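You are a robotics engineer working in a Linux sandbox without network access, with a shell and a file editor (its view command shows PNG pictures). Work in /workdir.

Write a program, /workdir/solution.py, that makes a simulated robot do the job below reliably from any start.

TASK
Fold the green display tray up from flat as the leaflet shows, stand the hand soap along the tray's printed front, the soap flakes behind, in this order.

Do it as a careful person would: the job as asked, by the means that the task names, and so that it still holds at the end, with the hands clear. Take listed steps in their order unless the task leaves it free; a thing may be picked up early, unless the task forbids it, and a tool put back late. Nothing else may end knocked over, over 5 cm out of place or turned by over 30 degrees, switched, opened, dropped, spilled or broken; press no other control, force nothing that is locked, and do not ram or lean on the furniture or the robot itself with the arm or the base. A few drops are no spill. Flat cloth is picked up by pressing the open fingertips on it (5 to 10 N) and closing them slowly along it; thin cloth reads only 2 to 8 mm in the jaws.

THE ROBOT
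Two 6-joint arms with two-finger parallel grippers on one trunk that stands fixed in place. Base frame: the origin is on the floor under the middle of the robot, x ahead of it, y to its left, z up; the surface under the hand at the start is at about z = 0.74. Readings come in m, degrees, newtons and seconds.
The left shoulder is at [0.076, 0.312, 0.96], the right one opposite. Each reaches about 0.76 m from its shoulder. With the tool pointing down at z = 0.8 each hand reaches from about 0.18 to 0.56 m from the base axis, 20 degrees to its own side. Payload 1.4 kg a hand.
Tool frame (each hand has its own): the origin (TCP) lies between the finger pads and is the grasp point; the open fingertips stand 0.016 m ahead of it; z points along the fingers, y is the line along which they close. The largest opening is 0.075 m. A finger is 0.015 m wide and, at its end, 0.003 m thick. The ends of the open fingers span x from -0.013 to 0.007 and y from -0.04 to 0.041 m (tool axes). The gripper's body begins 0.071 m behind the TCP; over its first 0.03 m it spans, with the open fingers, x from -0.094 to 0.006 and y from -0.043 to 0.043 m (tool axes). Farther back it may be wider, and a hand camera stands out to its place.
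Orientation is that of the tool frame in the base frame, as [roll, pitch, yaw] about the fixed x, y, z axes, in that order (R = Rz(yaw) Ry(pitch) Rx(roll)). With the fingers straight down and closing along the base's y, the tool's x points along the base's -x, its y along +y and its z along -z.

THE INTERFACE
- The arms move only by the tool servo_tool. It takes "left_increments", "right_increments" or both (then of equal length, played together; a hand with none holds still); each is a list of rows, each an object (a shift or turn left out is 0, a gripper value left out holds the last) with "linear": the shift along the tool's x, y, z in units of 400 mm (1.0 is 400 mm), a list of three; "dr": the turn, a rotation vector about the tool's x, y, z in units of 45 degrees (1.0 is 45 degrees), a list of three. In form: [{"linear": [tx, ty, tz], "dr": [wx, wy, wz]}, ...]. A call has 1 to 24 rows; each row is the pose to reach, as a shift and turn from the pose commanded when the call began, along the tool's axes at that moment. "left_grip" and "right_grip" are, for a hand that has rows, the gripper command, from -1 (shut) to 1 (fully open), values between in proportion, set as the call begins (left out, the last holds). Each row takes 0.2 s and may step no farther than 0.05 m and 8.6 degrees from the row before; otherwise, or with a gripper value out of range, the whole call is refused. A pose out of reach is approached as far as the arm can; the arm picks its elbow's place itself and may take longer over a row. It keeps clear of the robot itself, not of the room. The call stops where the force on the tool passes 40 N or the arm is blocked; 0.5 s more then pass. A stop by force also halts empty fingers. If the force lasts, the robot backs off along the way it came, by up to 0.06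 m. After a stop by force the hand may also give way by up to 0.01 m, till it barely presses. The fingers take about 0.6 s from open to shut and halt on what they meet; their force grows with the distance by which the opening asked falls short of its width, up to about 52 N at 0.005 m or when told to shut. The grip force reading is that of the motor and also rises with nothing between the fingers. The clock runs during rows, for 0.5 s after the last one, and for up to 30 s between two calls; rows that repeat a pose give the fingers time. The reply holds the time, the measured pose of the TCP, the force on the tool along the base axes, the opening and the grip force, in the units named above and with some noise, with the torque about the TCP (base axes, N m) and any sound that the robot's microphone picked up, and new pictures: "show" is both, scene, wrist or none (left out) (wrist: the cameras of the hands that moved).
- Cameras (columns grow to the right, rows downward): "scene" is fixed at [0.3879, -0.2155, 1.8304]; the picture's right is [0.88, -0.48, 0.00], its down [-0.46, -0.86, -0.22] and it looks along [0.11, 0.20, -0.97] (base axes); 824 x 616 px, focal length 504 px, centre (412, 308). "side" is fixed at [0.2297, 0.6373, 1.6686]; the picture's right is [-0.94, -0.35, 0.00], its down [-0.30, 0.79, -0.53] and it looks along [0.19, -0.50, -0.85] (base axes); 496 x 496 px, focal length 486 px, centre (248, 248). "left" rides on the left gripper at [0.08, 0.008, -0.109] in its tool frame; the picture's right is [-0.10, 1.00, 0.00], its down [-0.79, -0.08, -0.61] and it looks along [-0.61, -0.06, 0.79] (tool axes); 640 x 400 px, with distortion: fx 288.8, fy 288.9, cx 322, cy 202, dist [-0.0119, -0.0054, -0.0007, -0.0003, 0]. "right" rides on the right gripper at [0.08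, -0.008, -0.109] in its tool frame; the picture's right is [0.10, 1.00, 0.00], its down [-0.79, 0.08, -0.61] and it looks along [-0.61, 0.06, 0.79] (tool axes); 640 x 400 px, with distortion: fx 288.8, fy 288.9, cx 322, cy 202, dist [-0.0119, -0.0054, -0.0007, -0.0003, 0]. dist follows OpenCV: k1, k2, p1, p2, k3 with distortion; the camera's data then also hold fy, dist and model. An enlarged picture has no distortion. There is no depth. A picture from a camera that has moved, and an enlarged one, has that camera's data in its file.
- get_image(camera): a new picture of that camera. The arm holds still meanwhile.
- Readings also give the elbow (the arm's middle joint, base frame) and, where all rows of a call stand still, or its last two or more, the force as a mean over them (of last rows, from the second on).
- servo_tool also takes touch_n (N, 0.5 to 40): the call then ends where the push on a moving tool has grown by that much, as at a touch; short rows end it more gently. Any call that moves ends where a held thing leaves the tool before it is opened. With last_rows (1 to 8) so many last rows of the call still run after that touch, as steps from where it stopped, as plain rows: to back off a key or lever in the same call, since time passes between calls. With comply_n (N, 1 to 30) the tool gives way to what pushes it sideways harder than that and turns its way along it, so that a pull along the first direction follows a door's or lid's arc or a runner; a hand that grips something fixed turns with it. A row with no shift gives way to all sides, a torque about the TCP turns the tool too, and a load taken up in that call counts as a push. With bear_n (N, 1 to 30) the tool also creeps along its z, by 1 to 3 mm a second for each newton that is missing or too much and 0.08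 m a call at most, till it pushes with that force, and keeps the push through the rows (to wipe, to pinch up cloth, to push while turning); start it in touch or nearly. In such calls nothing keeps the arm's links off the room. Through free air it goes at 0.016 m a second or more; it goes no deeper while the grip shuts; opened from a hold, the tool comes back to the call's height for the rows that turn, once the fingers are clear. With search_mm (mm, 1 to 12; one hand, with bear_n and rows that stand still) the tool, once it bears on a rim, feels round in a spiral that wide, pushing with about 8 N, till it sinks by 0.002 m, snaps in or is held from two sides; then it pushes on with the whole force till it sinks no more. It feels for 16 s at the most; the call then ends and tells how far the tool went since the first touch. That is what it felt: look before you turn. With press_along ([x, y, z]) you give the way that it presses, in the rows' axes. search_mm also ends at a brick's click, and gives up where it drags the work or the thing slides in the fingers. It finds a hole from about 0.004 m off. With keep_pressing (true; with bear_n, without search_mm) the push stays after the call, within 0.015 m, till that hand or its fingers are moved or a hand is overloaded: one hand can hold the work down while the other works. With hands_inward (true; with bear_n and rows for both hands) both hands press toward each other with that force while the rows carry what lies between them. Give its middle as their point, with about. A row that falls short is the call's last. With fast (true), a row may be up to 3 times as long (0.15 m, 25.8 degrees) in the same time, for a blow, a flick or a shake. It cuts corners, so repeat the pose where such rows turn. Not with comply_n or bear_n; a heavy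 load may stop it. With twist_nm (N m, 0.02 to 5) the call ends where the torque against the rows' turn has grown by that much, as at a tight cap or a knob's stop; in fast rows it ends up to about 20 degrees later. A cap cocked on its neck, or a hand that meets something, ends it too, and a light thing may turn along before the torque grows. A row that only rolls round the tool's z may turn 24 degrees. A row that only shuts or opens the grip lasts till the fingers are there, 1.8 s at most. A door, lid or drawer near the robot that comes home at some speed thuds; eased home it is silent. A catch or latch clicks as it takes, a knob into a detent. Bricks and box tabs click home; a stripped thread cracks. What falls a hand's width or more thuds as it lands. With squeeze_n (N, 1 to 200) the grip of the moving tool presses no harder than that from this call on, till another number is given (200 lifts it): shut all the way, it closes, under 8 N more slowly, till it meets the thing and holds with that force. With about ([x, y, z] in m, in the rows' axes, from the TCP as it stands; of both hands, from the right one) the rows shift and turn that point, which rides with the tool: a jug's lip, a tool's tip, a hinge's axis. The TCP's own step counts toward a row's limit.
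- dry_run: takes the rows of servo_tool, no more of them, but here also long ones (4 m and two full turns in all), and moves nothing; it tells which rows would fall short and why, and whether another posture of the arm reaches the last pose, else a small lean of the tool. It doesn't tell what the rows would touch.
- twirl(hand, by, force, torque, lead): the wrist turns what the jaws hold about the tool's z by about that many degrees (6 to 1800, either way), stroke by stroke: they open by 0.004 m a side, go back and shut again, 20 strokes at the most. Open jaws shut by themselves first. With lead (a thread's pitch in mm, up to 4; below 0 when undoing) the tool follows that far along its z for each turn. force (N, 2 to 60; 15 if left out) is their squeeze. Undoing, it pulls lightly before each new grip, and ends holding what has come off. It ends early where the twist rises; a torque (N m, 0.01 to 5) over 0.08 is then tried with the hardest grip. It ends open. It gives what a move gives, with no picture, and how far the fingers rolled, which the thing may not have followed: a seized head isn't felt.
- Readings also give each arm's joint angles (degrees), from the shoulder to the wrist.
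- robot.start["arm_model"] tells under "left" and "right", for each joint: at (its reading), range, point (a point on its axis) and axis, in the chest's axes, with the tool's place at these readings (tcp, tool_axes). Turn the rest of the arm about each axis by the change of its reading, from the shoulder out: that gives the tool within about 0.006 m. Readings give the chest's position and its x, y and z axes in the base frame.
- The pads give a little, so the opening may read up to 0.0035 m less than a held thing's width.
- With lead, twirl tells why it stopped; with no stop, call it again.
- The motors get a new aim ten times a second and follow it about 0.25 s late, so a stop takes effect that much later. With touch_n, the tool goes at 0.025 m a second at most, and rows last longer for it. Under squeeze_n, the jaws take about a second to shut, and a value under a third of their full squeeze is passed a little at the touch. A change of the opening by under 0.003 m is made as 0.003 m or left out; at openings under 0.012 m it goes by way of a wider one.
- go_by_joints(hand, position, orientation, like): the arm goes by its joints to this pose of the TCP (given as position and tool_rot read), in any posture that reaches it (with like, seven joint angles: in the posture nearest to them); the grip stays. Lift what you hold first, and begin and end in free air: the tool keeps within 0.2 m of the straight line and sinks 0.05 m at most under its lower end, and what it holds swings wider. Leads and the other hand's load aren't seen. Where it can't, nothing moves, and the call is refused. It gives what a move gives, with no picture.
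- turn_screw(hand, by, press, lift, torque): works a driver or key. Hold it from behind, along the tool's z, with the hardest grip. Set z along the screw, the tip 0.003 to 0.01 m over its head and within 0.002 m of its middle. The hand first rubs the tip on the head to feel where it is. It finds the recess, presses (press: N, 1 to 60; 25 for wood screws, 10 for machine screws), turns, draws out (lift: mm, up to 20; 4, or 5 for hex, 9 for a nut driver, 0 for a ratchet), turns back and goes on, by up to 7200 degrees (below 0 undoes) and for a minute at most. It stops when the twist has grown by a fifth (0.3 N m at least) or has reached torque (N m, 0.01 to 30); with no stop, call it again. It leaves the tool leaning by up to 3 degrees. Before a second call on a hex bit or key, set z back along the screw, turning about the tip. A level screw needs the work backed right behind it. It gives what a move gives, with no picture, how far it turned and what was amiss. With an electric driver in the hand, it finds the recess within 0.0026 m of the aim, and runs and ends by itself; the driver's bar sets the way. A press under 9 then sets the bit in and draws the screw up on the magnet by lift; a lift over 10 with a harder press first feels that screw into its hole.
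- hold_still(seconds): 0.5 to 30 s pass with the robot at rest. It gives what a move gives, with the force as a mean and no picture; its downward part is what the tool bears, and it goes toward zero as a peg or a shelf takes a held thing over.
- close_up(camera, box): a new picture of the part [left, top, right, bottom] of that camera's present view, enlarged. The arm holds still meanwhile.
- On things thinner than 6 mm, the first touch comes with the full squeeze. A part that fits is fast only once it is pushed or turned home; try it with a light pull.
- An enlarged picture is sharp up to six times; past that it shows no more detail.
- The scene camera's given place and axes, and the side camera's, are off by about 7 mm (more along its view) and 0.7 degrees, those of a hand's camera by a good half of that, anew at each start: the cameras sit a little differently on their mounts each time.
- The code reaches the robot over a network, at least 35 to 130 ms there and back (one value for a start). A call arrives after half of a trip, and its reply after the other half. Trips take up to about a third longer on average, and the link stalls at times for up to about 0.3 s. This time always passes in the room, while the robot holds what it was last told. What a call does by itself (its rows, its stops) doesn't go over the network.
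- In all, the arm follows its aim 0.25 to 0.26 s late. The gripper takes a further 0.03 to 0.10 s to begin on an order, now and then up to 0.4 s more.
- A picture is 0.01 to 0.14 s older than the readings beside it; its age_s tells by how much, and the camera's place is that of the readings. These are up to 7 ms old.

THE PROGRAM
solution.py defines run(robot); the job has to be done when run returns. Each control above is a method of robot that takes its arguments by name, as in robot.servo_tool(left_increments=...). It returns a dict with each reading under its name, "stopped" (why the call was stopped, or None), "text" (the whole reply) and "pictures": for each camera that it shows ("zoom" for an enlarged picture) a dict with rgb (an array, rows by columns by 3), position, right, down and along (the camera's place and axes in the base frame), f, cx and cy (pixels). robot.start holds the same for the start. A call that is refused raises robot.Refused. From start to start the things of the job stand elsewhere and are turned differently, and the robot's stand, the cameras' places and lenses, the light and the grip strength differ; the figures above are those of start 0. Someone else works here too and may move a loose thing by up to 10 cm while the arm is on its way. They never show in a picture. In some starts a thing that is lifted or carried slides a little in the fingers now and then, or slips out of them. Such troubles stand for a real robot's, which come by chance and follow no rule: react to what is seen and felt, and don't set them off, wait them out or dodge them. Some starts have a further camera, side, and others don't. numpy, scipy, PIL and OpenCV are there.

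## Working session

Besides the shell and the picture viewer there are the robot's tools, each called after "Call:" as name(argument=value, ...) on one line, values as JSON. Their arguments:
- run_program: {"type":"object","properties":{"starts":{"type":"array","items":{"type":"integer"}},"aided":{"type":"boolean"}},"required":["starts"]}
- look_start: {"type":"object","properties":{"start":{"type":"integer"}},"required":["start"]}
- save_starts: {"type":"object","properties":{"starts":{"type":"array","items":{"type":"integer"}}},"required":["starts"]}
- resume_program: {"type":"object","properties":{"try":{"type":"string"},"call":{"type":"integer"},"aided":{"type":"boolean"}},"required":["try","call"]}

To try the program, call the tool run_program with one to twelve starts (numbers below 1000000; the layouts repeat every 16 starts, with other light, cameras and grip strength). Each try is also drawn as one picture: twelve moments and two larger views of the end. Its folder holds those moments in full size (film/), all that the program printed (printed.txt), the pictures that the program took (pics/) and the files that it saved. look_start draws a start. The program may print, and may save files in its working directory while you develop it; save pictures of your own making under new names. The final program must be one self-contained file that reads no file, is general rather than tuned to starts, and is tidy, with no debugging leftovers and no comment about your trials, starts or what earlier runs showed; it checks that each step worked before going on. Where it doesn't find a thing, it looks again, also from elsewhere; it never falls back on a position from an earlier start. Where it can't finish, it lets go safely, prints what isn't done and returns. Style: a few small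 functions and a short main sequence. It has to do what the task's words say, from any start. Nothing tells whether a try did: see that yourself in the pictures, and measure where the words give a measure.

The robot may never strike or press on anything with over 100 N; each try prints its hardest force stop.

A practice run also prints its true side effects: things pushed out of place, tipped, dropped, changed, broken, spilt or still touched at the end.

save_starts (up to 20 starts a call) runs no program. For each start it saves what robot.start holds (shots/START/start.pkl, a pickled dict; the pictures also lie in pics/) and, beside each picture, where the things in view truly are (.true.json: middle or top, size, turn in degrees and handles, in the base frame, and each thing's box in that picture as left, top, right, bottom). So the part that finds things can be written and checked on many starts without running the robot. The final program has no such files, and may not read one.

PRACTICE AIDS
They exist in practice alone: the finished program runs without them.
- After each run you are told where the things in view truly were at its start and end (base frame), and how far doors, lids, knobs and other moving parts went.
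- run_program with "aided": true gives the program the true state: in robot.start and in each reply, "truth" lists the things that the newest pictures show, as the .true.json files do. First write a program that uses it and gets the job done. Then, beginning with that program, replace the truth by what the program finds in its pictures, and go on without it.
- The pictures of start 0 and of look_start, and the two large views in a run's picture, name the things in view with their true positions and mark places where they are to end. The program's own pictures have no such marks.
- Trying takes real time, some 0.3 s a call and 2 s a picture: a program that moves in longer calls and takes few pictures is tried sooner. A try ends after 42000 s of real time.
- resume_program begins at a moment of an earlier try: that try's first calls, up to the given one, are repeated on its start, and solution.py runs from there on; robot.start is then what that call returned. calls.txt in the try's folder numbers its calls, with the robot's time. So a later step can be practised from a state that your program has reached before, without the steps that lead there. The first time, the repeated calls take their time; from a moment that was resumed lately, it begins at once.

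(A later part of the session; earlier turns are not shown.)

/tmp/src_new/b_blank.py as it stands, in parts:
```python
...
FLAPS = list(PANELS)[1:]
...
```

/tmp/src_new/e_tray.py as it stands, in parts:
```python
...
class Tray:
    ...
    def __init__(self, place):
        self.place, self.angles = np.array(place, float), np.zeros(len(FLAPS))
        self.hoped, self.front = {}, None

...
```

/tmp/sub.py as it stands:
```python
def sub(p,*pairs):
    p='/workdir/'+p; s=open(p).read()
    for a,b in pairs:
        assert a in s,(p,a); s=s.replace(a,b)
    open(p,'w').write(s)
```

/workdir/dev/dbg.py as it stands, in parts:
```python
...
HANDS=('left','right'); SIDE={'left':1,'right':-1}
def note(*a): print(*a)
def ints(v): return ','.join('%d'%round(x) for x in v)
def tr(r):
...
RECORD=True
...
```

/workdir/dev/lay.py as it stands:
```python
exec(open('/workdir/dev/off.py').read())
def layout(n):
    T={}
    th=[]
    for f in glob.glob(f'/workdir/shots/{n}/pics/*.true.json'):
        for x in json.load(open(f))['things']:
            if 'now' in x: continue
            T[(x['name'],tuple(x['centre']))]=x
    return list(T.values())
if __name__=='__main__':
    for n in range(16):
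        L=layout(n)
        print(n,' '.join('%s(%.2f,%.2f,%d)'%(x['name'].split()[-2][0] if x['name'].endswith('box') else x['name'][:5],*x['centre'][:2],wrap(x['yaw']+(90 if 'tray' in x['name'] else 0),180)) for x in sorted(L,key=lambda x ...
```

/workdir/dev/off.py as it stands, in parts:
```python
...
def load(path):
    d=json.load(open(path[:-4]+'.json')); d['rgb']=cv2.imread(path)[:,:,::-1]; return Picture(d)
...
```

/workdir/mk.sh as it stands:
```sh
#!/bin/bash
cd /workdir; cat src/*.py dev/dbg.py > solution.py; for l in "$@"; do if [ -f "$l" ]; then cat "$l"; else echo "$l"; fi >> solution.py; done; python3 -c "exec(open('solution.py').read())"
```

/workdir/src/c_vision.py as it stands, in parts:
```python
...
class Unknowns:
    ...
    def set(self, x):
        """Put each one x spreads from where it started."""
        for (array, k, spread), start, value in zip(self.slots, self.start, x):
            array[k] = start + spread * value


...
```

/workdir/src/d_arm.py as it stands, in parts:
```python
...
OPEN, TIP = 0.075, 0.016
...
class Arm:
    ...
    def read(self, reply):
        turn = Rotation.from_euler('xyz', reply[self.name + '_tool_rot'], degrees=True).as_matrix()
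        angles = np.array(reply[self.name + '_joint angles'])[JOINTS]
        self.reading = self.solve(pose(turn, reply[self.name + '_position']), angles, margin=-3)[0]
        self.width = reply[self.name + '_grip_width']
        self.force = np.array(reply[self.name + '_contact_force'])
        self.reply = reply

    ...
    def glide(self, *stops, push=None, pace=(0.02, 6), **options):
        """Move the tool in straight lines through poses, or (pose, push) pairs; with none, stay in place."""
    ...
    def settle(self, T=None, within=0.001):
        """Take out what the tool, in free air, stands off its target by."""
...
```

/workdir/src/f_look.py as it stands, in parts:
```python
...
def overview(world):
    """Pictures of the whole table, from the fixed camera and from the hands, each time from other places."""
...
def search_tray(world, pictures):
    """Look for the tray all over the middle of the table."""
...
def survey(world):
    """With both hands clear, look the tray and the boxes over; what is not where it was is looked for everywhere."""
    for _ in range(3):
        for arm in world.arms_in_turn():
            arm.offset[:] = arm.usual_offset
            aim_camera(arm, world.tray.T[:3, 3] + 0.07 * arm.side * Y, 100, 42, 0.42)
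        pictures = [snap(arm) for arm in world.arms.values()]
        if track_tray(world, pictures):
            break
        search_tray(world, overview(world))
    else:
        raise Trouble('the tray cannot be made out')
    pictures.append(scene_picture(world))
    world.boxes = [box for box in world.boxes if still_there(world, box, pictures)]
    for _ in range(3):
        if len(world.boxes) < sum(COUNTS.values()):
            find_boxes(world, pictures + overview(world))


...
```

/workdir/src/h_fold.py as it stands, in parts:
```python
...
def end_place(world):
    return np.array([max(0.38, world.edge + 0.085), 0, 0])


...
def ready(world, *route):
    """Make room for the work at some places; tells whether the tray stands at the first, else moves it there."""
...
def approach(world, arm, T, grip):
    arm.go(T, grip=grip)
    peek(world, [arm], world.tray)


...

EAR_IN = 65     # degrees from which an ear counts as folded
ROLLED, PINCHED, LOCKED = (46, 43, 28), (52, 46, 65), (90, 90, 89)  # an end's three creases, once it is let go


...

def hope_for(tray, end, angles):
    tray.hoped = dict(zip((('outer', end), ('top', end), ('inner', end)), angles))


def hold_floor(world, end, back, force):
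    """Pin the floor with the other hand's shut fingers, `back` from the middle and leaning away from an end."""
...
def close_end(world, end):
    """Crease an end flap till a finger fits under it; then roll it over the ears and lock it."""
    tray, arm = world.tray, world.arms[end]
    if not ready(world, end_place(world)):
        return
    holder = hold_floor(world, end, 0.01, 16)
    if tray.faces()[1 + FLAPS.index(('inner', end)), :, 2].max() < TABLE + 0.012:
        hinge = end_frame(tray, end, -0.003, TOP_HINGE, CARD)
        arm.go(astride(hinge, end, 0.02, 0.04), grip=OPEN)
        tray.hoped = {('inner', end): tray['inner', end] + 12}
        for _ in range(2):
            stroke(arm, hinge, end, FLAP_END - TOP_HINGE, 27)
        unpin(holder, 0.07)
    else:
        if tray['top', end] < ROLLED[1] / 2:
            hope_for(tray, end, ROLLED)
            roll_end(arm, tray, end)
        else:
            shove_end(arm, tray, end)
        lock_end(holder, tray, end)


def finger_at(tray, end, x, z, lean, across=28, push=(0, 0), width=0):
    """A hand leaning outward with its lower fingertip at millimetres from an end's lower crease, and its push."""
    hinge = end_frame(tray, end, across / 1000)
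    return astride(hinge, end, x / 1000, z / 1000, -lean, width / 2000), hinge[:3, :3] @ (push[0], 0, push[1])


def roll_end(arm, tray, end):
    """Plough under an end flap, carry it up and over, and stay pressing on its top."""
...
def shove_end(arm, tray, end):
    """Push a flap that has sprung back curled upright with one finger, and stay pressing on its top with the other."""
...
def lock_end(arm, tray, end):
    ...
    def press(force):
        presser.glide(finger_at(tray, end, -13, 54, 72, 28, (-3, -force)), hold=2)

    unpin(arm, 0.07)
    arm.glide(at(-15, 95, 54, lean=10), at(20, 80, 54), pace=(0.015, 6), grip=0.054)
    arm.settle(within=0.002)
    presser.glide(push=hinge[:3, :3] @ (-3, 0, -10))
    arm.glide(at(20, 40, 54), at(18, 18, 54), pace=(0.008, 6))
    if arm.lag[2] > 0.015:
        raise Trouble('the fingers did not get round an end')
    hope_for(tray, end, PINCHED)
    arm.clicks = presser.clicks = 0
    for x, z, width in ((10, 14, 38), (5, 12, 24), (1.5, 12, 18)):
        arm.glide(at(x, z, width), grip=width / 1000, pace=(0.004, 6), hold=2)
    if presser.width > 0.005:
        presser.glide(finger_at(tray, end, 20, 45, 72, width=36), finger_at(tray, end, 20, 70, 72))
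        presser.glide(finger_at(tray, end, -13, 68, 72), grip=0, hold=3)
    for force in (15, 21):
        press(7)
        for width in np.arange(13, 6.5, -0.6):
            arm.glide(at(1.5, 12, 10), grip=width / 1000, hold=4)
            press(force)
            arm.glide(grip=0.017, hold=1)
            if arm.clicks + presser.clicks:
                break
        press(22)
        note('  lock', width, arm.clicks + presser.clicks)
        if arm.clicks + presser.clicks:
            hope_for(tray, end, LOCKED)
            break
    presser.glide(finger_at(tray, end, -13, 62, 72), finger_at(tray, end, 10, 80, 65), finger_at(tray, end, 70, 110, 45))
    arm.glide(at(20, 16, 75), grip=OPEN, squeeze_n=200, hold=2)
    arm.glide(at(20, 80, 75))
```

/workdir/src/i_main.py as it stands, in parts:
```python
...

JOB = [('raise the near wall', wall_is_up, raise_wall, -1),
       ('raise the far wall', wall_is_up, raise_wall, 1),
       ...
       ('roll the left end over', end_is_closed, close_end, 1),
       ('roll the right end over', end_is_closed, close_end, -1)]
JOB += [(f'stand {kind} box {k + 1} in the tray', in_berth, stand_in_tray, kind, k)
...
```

```bash
cd /workdir && cat > /tmp/e.py <<'EOF'
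exec(open('/workdir/dev/sub.py').read())
sub('src/h_fold.py',
("""EAR_IN = 65     # degrees from which an ear counts as folded
ROLLED, PINCHED, LOCKED = (46, 43, 28), (52, 46, 65), (90, 90, 89)  # an end's three creases, once it is let go
""","""EAR_IN = 65     # degrees from which an ear counts as folded
"""),
("""def hope_for(tray, end, angles):
    tray.hoped = dict(zip((('outer', end), ('top', end), ('inner', end)), angles))


""",""),
("""        if tray['top', end] < ROLLED[1] / 2:
            hope_for(tray, end, ROLLED)
            roll_end(arm, tray, end)
        else:
            shove_end(arm, tray, end)
""","""        tray.hoped = {(crease, end): 90 for crease in ('outer', 'top', 'inner')}
        tray.pressed.discard(end)
        (shove_end if tray['top', end] > 22 else roll_end)(arm, tray, end)
"""),
("""    hope_for(tray, end, PINCHED)
""",""),
("""    for force in (15, 21):
        press(7)
        for width in np.arange(13, 6.5, -0.6):
            arm.glide(at(1.5, 12, 10), grip=width / 1000, hold=4)
            press(force)
            arm.glide(grip=0.017, hold=1)
            if arm.clicks + presser.clicks:
                break
        press(22)
        note('  lock', width, arm.clicks + presser.clicks)
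        if arm.clicks + presser.clicks:
            hope_for(tray, end, LOCKED)
            break
""","""    press(7)
    for force, width in itertools.product((16, 22), np.arange(12.2, 5, -0.8)):
        arm.glide(at(1.5, 12, 10), grip=width / 1000, hold=4)
        press(force)
        arm.glide(grip=0.017, hold=1)
        if arm.clicks + presser.clicks:
            break
    press(22)
    note('  lock', force, width, arm.clicks + presser.clicks)
"""),
("""    arm.glide(at(20, 80, 75))
""","""    arm.glide(at(20, 80, 75))


def press_home(world, end):
    \"\"\"Press on the inner edge of a closed end's top, so that its tabs go all the way in.\"\"\"
    def at(z, force=0):
        return finger_at(tray, end, -14, z, 45, 0, (0, -force))

    tray, arm = world.tray, world.arms[end]
    if ready(world, end_place(world)):
        approach(world, arm, at(120)[0], grip=OPEN)
        arm.glide(at(75), grip=0)
        arm.settle(within=0.002)
        arm.glide(at(54), at(52, 18), at(54), at(100), pace=(0.007, 6))
        tray.pressed.add(end)
"""))
sub('src/e_tray.py',("self.hoped, self.front = {}, None","self.hoped, self.front, self.pressed = {}, None, set()"))
sub('src/i_main.py',
("""JOB = [(""","""def end_is_home(world, end):
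    return end in world.tray.pressed


JOB = [("""),
("""       ('roll the right end over', end_is_closed, close_end, -1)]""","""       ('press the left end home', end_is_home, press_home, 1),
       ('roll the right end over', end_is_closed, close_end, -1),
       ('press the right end home', end_is_home, press_home, -1)]"""))
sub('src/f_look.py',
("""        search_tray(world, overview(world))
    else:""","""        search_tray(world, overview(world))
        world.tray.hoped = dict(zip(FLAPS, world.tray.angles)) | world.tray.hoped
    else:"""))
sub('dev/dbg.py',("def note(*a): print(*a)\n","""import builtins
LOG=[True]
def print(*a,**k):
    if RECORD:
        with open('log.txt','a') as f: builtins.print(*a,file=f)
    if not RECORD or str(a[0]).startswith(('Not done','The tray is')): builtins.print(*a,**k)
def note(*a): print(*a)
"""))
EOF
python3 /tmp/e.py; cat dev/mock2.py | head -70; python3 - <<'EOF'
import json,glob
for n in range(16):
    try: t=json.load(open(glob.glob(f'/workdir/shots/{n}/*scene*.true.json')[0]))
    except Exception as e:
        g=glob.glob(f'/workdir/shots/{n}/**/*.true.json',recursive=True); print(n,g[:1]); continue
    t=t['things'] if isinstance(t,dict) else t
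    print(n,[(x['name'][:5],[round(v,2) for v in x['centre'][:2]],x.get('yaw')) for x in t if x['name'].endswith(('box','tray'))])
EOF
```

```text
exec(open('/workdir/dev/lay.py').read().split("if __name__")[0])
EDGES={0:(.33,.68,-.66),1:(.135,.72,-.67),2:(.17,.64,-.7),3:(.23,.6,-.78),4:(.24,.63,-.75),5:(.32,.73,-.63),6:(.21,.72,-.68),7:(.19,.63,-.75),8:(.23,.75,-.65),9:(.2,.75,-.62),10:(.18,.75,-.62),11:(.25,.75,-.65),12:(.18,.6,-.78),13:(.29,.64,-.7),14:(.22,.65,-.72),15:(.28,.65,-.72)}
LOG=[]; W=None; CUR=['']
def play(self,steps,hold=1,grip=None,**o):
    if grip is not None: self.width=max(grip,0.002) if not (o.get('squeeze_n')==SQUEEZE) else GW[0]
    if o.get('squeeze_n')==25: self.width=0.008
    for q,p in steps:
        self.command(q,p); self.reading=self.aim
        P=self.parts(); loose=[b for b in W.boxes if b.holder is not self and not(b is GW[1])]
        if loose:
            c=clearance(P,loose)
            if c<0.012 and 'stand' not in CUR[0] or c<0.002: HITS.setdefault(CUR[0],[]).append(round(c,3))
        x=np.vstack(P[2:5]); x=x[np.abs(x[:,1])<0.47]
        if len(x) and x[:,0].min()<0.14: HITS.setdefault('trunk '+CUR[0],[]).append(round(x[:,0].min(),3))
Arm.play=play; GW=[0,None]
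_take=take
def take(world,arm,grasp): GW[:]=grasp.width,grasp.box; LOG.append('%s%s(%d,%d,%d)'%(grasp.box.kind[0],arm.name[0].upper(),grasp.turn,grasp.pitch,grasp.lean)); _take(world,arm,grasp)
def peek(*a): pass
Arm.lag=property(lambda s:np.zeros(3))
def note(*a):
    if a[0]=='==': CUR[0]=a[1]
    if a[0]=='  aside': LOG.append('%s>%s'%(a[2].round(2),a[3].round(2)))
def survey(world):
    t=world.tray; CUR[0]='survey'
    for f,v in t.hoped.items(): t.angles[FLAPS.index(f)]=v
    t.hoped={}
    for arm in world.arms.values(): aim_camera(arm,t.T[:3,3],100,45,0.42)
    GW[1]=None
def find_front(world): world.tray.front=FRONT
JOB[2]=JOB[2][:2]+(find_front,)
class Rb(Fake):
    Refused=ZeroDivisionError
    def hold_still(s,**k): pass
for n in map(int,sys.argv[1:]):
    t0=time.time(); L=layout(n); W=World(Rb(n)); HITS={}; LOG.clear()
    for a in W.arms.values(): a.reading=a.aim=ASIDE.copy()
    W.tray.place[:]=true_place(L); W.boxes=true_boxes(L); e,l,r=EDGES[n]
    x=[x for x in L if 'tray' in x['name']][0]; FRONT=-1 if abs(wrap(x['yaw']+90))<90 else 1
    W.edge=e; W.room=depth_in((GRID[...,0]>e)&(GRID[...,1]<l)&(GRID[...,1]>r)&~((GRID[...,0]>e+0.42)&(np.abs(GRID[...,1])<0.3)))
    work(W); s=next_step(W)
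    print(n,'front',FRONT,'OK' if not s else 'FAIL '+s[0],'%ds'%(time.time()-t0),*LOG,{k:float(min(v)) for k,v in HITS.items()},flush=True)
0 ['/workdir/shots/0/pics/000_side.true.json']
1 ['/workdir/shots/1/pics/000_side.true.json']
2 ['/workdir/shots/2/pics/000_side.true.json']
3 ['/workdir/shots/3/pics/000_side.true.json']
4 ['/workdir/shots/4/pics/000_side.true.json']
5 ['/workdir/shots/5/pics/000_side.true.json']
6 ['/workdir/shots/6/pics/000_side.true.json']
7 ['/workdir/shots/7/pics/000_side.true.json']
8 ['/workdir/shots/8/pics/000_side.true.json']
9 ['/workdir/shots/9/pics/000_side.true.json']
10 ['/workdir/shots/10/pics/000_side.true.json']
11 ['/workdir/shots/11/pics/000_side.true.json']
12 ['/workdir/shots/12/pics/000_side.true.json']
13 ['/workdir/shots/13/pics/000_side.true.json']
14 ['/workdir/shots/14/pics/000_side.true.json']
15 ['/workdir/shots/15/pics/000_side.true.json']
```

```bash
cd /workdir && grep -n "press_home\|pressed\|ROLLED\|hope_for" src/*.py && grep -n "builtins" dev/dbg.py && ./mk.sh && (for s in "0 1 2 3" "4 5 6 7" "8 9 10 11" "12 13 14 15"; do timeout 550 python3 dev/mock2.py $s > /tmp/m_${s%% *}.txt 2>&1 & done; wait; cat /tmp/m_0.txt /tmp/m_4.txt /tmp/m_8.txt /tmp/m_12.txt | cut -c1-420); nproc
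```

```text
src/e_tray.py:12:        self.hoped, self.front, self.pressed = {}, None, set()
src/h_fold.py:246:        tray.pressed.discard(end)
src/h_fold.py:317:def press_home(world, end):
src/h_fold.py:328:        tray.pressed.add(end)
src/i_main.py:26:    return end in world.tray.pressed
src/i_main.py:35:       ('press the left end home', end_is_home, press_home, 1),
src/i_main.py:37:       ('press the right end home', end_is_home, press_home, -1)]
6:import builtins
10:        with open('log.txt','a') as f: builtins.print(*a,file=f)
11:    if not RECORD or str(a[0]).startswith(('Not done','The tray is')): builtins.print(*a,**k)
2
```

```bash
cd /workdir && cat dev/off.py dev/lay.py | head -40; export OMP_NUM_THREADS=1 OPENBLAS_NUM_THREADS=1; timeout -s INT 300 python3 -u dev/mock2.py 9 2>&1 | tail -20 | cut -c1-400
```

```text
import pickle,json,sys,time,glob,os
for f in sorted(glob.glob('/workdir/src/*.py')): exec(open(f).read())
exec(open('/workdir/dev/dbg.py').read())
class Fake:
    def __init__(s,n): s.start=pickle.load(open(f'/workdir/shots/{n}/start.pkl','rb'))
def offarms(n=9):
    r=Fake(n); arms={h:Arm(r,SIDE[h]) for h in HANDS}
    for a in arms.values(): a.reading=a.aim=a.solve(pose(DOWN,[0.33,0.3*a.side,0.97]),a.q,100)[0]
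    return arms
def load(path):
    d=json.load(open(path[:-4]+'.json')); d['rgb']=cv2.imread(path)[:,:,::-1]; return Picture(d)
def data(n):
    D=pickle.load(open(sorted(glob.glob(f'/workdir/runs/*_start{n}/data.pkl'))[-1],'rb'))
    class R: start=D['start']
    return D,{h:Arm(R,SIDE[h]) for h in HANDS}
def sheet(ims,cols,scale,out='/workdir/v/a.png'):
    h=max(i.shape[0] for i in ims); w=max(i.shape[1] for i in ims)
    ims=[np.pad(np.asarray(i).clip(0,255).astype(np.uint8),((0,h-i.shape[0]),(0,w-i.shape[1]),(0,0))) for i in ims]
    ims+=[ims[0]*0]*(-len(ims)%cols)
    M=np.vstack([np.hstack(ims[k:k+cols]) for k in range(0,len(ims),cols)])
    cv2.imwrite(out,cv2.resize(M,None,fx=scale,fy=scale,interpolation=cv2.INTER_AREA)[...,::-1])
STARTS=(1,3,5,6,7,10,12,13)
def pic_of(v,arms,block=True):
    if v['cam'] not in arms: return Picture(v['pic'])
    a=arms[v['cam']]; a.reading,a.width=v['reading'],v['width']; p=a.picture(v['pic']); p.arm=a; p.v=v
    if block:
        p=p.without(a.parts()[:3])
    return p
def draw(p,v,things,reach=3):
    im=np.array(v['pic']['rgb']).copy(); im[p.blocked>0]//=2
    for t in things:
        pts,n=t.outline(p)
        if not len(n): continue
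        px=p.pixels(pts()); f,iv=find_steps(p,t.kind,px,n,reach)
        for q,e in zip(px[iv],f[iv]): cv2.circle(im,(int(round(q[0])),int(round(q[1]))),1,(255,255,0) if abs(e)<1.5 else (255,0,0),-1)
    return im
def scatter(series,xl,yl,size=(700,600),grid=(0.05,0.05)):
    im=np.full((size[1],size[0],3),255,np.uint8)
    fx=lambda x:((np.asarray(x)-xl[0])/(xl[1]-xl[0])*size[0]).astype(int); fy=lambda y:((yl[1]-np.asarray(y))/(yl[1]-yl[0])*size[1]).astype(int)
    for x in np.arange(np.ceil(xl[0]/grid[0])*grid[0],xl[1],grid[0]): cv2.line(im,(int(fx(x)),0),(int(fx(x)),size[1]),(210,210,210)); cv2.putText(im,'%.3g'%round(x,6),(int(fx(x)),size[1]-4),0,0.4,(0,0,0))
```

```bash
cd /workdir && sort -n log.txt | cut -c1-330; rm log.txt; echo "RECORD=False" > /tmp/l; sed -i "3a RECORD=False" dev/off.py; head -5 dev/off.py
```

```text
0 front -1 OK 20s [ 0.41 -0.28]>[ 0.42 -0.53] fR(90,0,0) [0.46 0.45]>[0.45 0.52] sL(90,0,0) [0.48 0.3 ]>[0.39 0.61] sL(90,0,0) [0.68 0.29]>[0.45 0.25] sL(90,45,0) sL(90,15,0) sL(90,0,0) sL(90,0,0) fR(-90,30,0) fR(90,30,0) {}
1 front -1 OK 19s [ 0.22 -0.22]>[ 0.23 -0.53] fR(90,-15,-8) [0.24 0.42]>[0.25 0.52] sL(-90,0,0) [0.33 0.28]>[0.38 0.52] sL(90,0,0) [ 0.42 -0.24]>[ 0.42 -0.53] fR(90,0,0) [0.53 0.37]>[0.32 0.62] sL(-90,15,0) sL(90,15,0) sL(-90,0,0) sL(-90,0,0) fR(90,30,0) [ 0.23 -0.53]>[ 0.41 -0.25] fR(90,-15,0) fR(90,15,0) {'trunk raise the near
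2 front -1 OK 17s [0.27 0.35]>[0.26 0.52] sL(-90,0,0) [ 0.31 -0.49]>[ 0.32 -0.53] fR(90,0,0) [0.37 0.27]>[0.39 0.52] sL(90,0,0) [ 0.43 -0.39]>[ 0.46 -0.52] fR(90,0,0) sL(90,15,0) sL(90,0,0) sL(-90,0,0) fR(90,30,0) fR(90,15,0) {}
3 front 1 OK 16s [0.33 0.13]>[0.33 0.52] sL(-90,0,0) [ 0.33 -0.47]>[ 0.34 -0.53] fR(90,0,0) [0.41 0.24]>[0.46 0.52] sL(-90,0,0) [0.5  0.32]>[0.57 0.31] sL(90,15,0) sL(90,15,0) sL(-90,15,0) sL(-90,0,0) fR(-90,30,0) fR(90,15,0) {}
4 front -1 OK 17s [0.28 0.13]>[0.31 0.52] sL(90,0,0) [0.3  0.24]>[0.45 0.52] sL(90,0,0) [ 0.36 -0.47]>[ 0.35 -0.53] fR(90,0,0) [ 0.48 -0.44]>[ 0.49 -0.51] fR(90,15,0) [0.48 0.29]>[0.57 0.3 ] sL(90,15,0) sL(90,15,0) sL(90,0,0) sL(90,0,0) fR(90,30,0) fR(90,15,0) {}
5 front -1 OK 30s [ 0.45 -0.26]>[ 0.44 -0.53] fR(90,0,0) [0.62 0.28]>[0.44 0.52] sL(90,30,0) [0.67 0.39]>[0.45 0.25] sL(0,45,0) sL(90,15,0) sL(90,15,0) sL(90,0,0) [ 0.7 -0.2]>[ 0.45 -0.25] fR(90,0,-33) fR(90,30,0) fR(90,30,0) {}
6 front 1 OK 19s [ 0.31 -0.31]>[ 0.31 -0.53] fR(-90,0,0) [0.35 0.31]>[0.35 0.52] sL(90,0,0) [0.4  0.41]>[0.46 0.51] sL(-90,0,0) [ 0.44 -0.34]>[ 0.45 -0.52] fR(90,0,0) [0.6  0.11]>[0.45 0.25] sL(-90,55,0) sL(-90,15,0) sL(-90,15,0) sL(90,0,0) fR(90,15,0) fR(-90,15,0) {}
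7 front 1 OK 11s [0.29 0.23]>[0.3  0.52] sL(90,0,0) [ 0.33 -0.37]>[ 0.34 -0.53] fR(90,0,0) [0.39 0.28]>[0.43 0.52] sL(90,0,0) [0.54 0.24]>[0.57 0.33] sL(90,15,0) [ 0.55 -0.31]>[ 0.26 -0.63] fR(-90,0,0) sL(90,15,0) sL(90,15,0) sL(90,0,0) fR(90,15,0) fR(-90,15,0) {}
8 front 1 OK 17s [ 0.32 -0.26]>[ 0.32 -0.53] fR(90,0,0) [0.33 0.37]>[0.33 0.52] sL(90,0,0) [0.34 0.17]>[0.46 0.52] sL(90,0,0) [0.49 0.28]>[0.3  0.64] sL(90,0,0) [ 0.5  -0.41]>[ 0.46 -0.51] fR(90,0,0) sL(90,15,0) sL(90,15,0) sL(90,0,0) fR(90,15,0) fR(90,15,0) {}
9 front -1 OK 19s [0.3  0.45]>[0.3  0.52] sL(90,0,0) [ 0.42 -0.27]>[ 0.42 -0.53] fR(90,0,0) [0.44 0.37]>[0.44 0.52] sL(-90,0,0) [ 0.53 -0.17]>[ 0.27 -0.52] fR(-90,15,0) [0.54 0.3 ]>[0.38 0.62] sL(90,15,0) sL(-90,15,0) sL(90,0,0) sL(90,0,0) [ 0.27 -0.52]>[ 0.45 -0.25] fR(-90,0,0) fR(-90,30,0) fR(90,15,0) {}
9 front -1 OK 8s [0.3  0.45]>[0.3  0.52] sL(90,0,0) [ 0.42 -0.27]>[ 0.42 -0.53] fR(90,0,0) [0.44 0.37]>[0.44 0.52] sL(-90,0,0) [ 0.53 -0.17]>[ 0.27 -0.52] fR(-90,15,0) [0.54 0.3 ]>[0.38 0.62] sL(90,15,0) sL(-90,15,0) sL(90,0,0) sL(90,0,0) [ 0.27 -0.52]>[ 0.45 -0.25] fR(-90,0,0) fR(-90,30,0) fR(90,15,0) {}
10 front 1 OK 17s [0.26 0.31]>[0.26 0.52] sL(90,0,0) [ 0.33 -0.32]>[ 0.34 -0.53] fR(-90,0,0) [0.41 0.23]>[0.39 0.55] sL(-90,0,0) [0.45 0.44]>[0.31 0.63] sL(90,0,0) [ 0.56 -0.04]>[ 0.47 -0.51] fR(90,30,0) sL(180,15,0) sL(-90,15,0) sL(90,0,0) fR(90,15,0) fR(-90,15,0) {}
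11 front 1 OK 19s [ 0.34 -0.39]>[ 0.35 -0.53] fR(90,0,0) [0.42 0.41]>[0.42 0.52] sL(-90,0,0) [ 0.49 -0.37]>[ 0.48 -0.51] fR(-90,15,0) [0.54 0.29]>[0.34 0.61] sL(90,0,0) [0.64 0.24]>[0.45 0.25] sL(-90,30,0) sL(-90,15,0) sL(-90,15,0) sL(90,0,0) fR(-90,15,0) fR(90,15,0) {}
12 front 1 OK 17s [0.42 0.28]>[0.43 0.52] sL(90,0,0) [ 0.54 -0.37]>[ 0.33 -0.54] fR(90,15,0) [0.55 0.21]>[0.3  0.52] sL(90,15,0) [0.56 0.12]>[0.57 0.34] sL(90,30,0) sL(90,15,0) sL(90,15,0) sL(90,0,0) fR(90,15,0) fR(90,15,0) {'raise the near wall': 0.01}
13 front -1 OK 29s [ 0.39 -0.25]>[ 0.39 -0.53] fR(-90,0,0) [0.4  0.35]>[0.4  0.52] sL(90,0,0) [0.52 0.29]>[0.51 0.51] sL(-90,15,0) [0.63 0.32]>[0.45 0.25] sL(90,30,0) sL(90,15,0) sL(90,0,0) sL(-90,15,0) [ 0.71 -0.39]>[ 0.45 -0.25] fR(90,0,-33) fR(90,30,0) fR(-90,15,0) {}
14 front -1 OK 16s [0.28 0.32]>[0.29 0.52] sL(90,0,0) [0.41 0.31]>[0.43 0.52] sL(-90,0,0) [ 0.42 -0.35]>[ 0.42 -0.53] fR(90,0,0) [ 0.51 -0.21]>[ 0.31 -0.62] fR(90,0,0) [0.57 0.06]>[0.36 0.6 ] sL(90,0,8) sL(-90,15,0) sL(90,0,0) sL(90,0,0) fR(90,30,0) fR(90,15,0) {}
15 front -1 OK 16s [ 0.4  -0.23]>[ 0.4  -0.53] fR(90,0,0) [0.41 0.36]>[0.41 0.52] sL(90,0,0) [ 0.57 -0.24]>[ 0.35 -0.63] fR(90,30,0) sL(90,15,0) [0.72 0.38]>[0.45 0.25] sL(0,45,8) sL(90,0,0) sL(90,0,0) fR(90,30,0) fR(90,15,0) {}
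import pickle,json,sys,time,glob,os
for f in sorted(glob.glob('/workdir/src/*.py')): exec(open(f).read())
exec(open('/workdir/dev/dbg.py').read())
RECORD=False
class Fake:
```

```bash
cd /workdir && ./mk.sh && df -h /workdir | tail -1 && du -sh runs
```

```text
/dev/vda        252G  3.7G   78G   5% /
2.2G	runs
```

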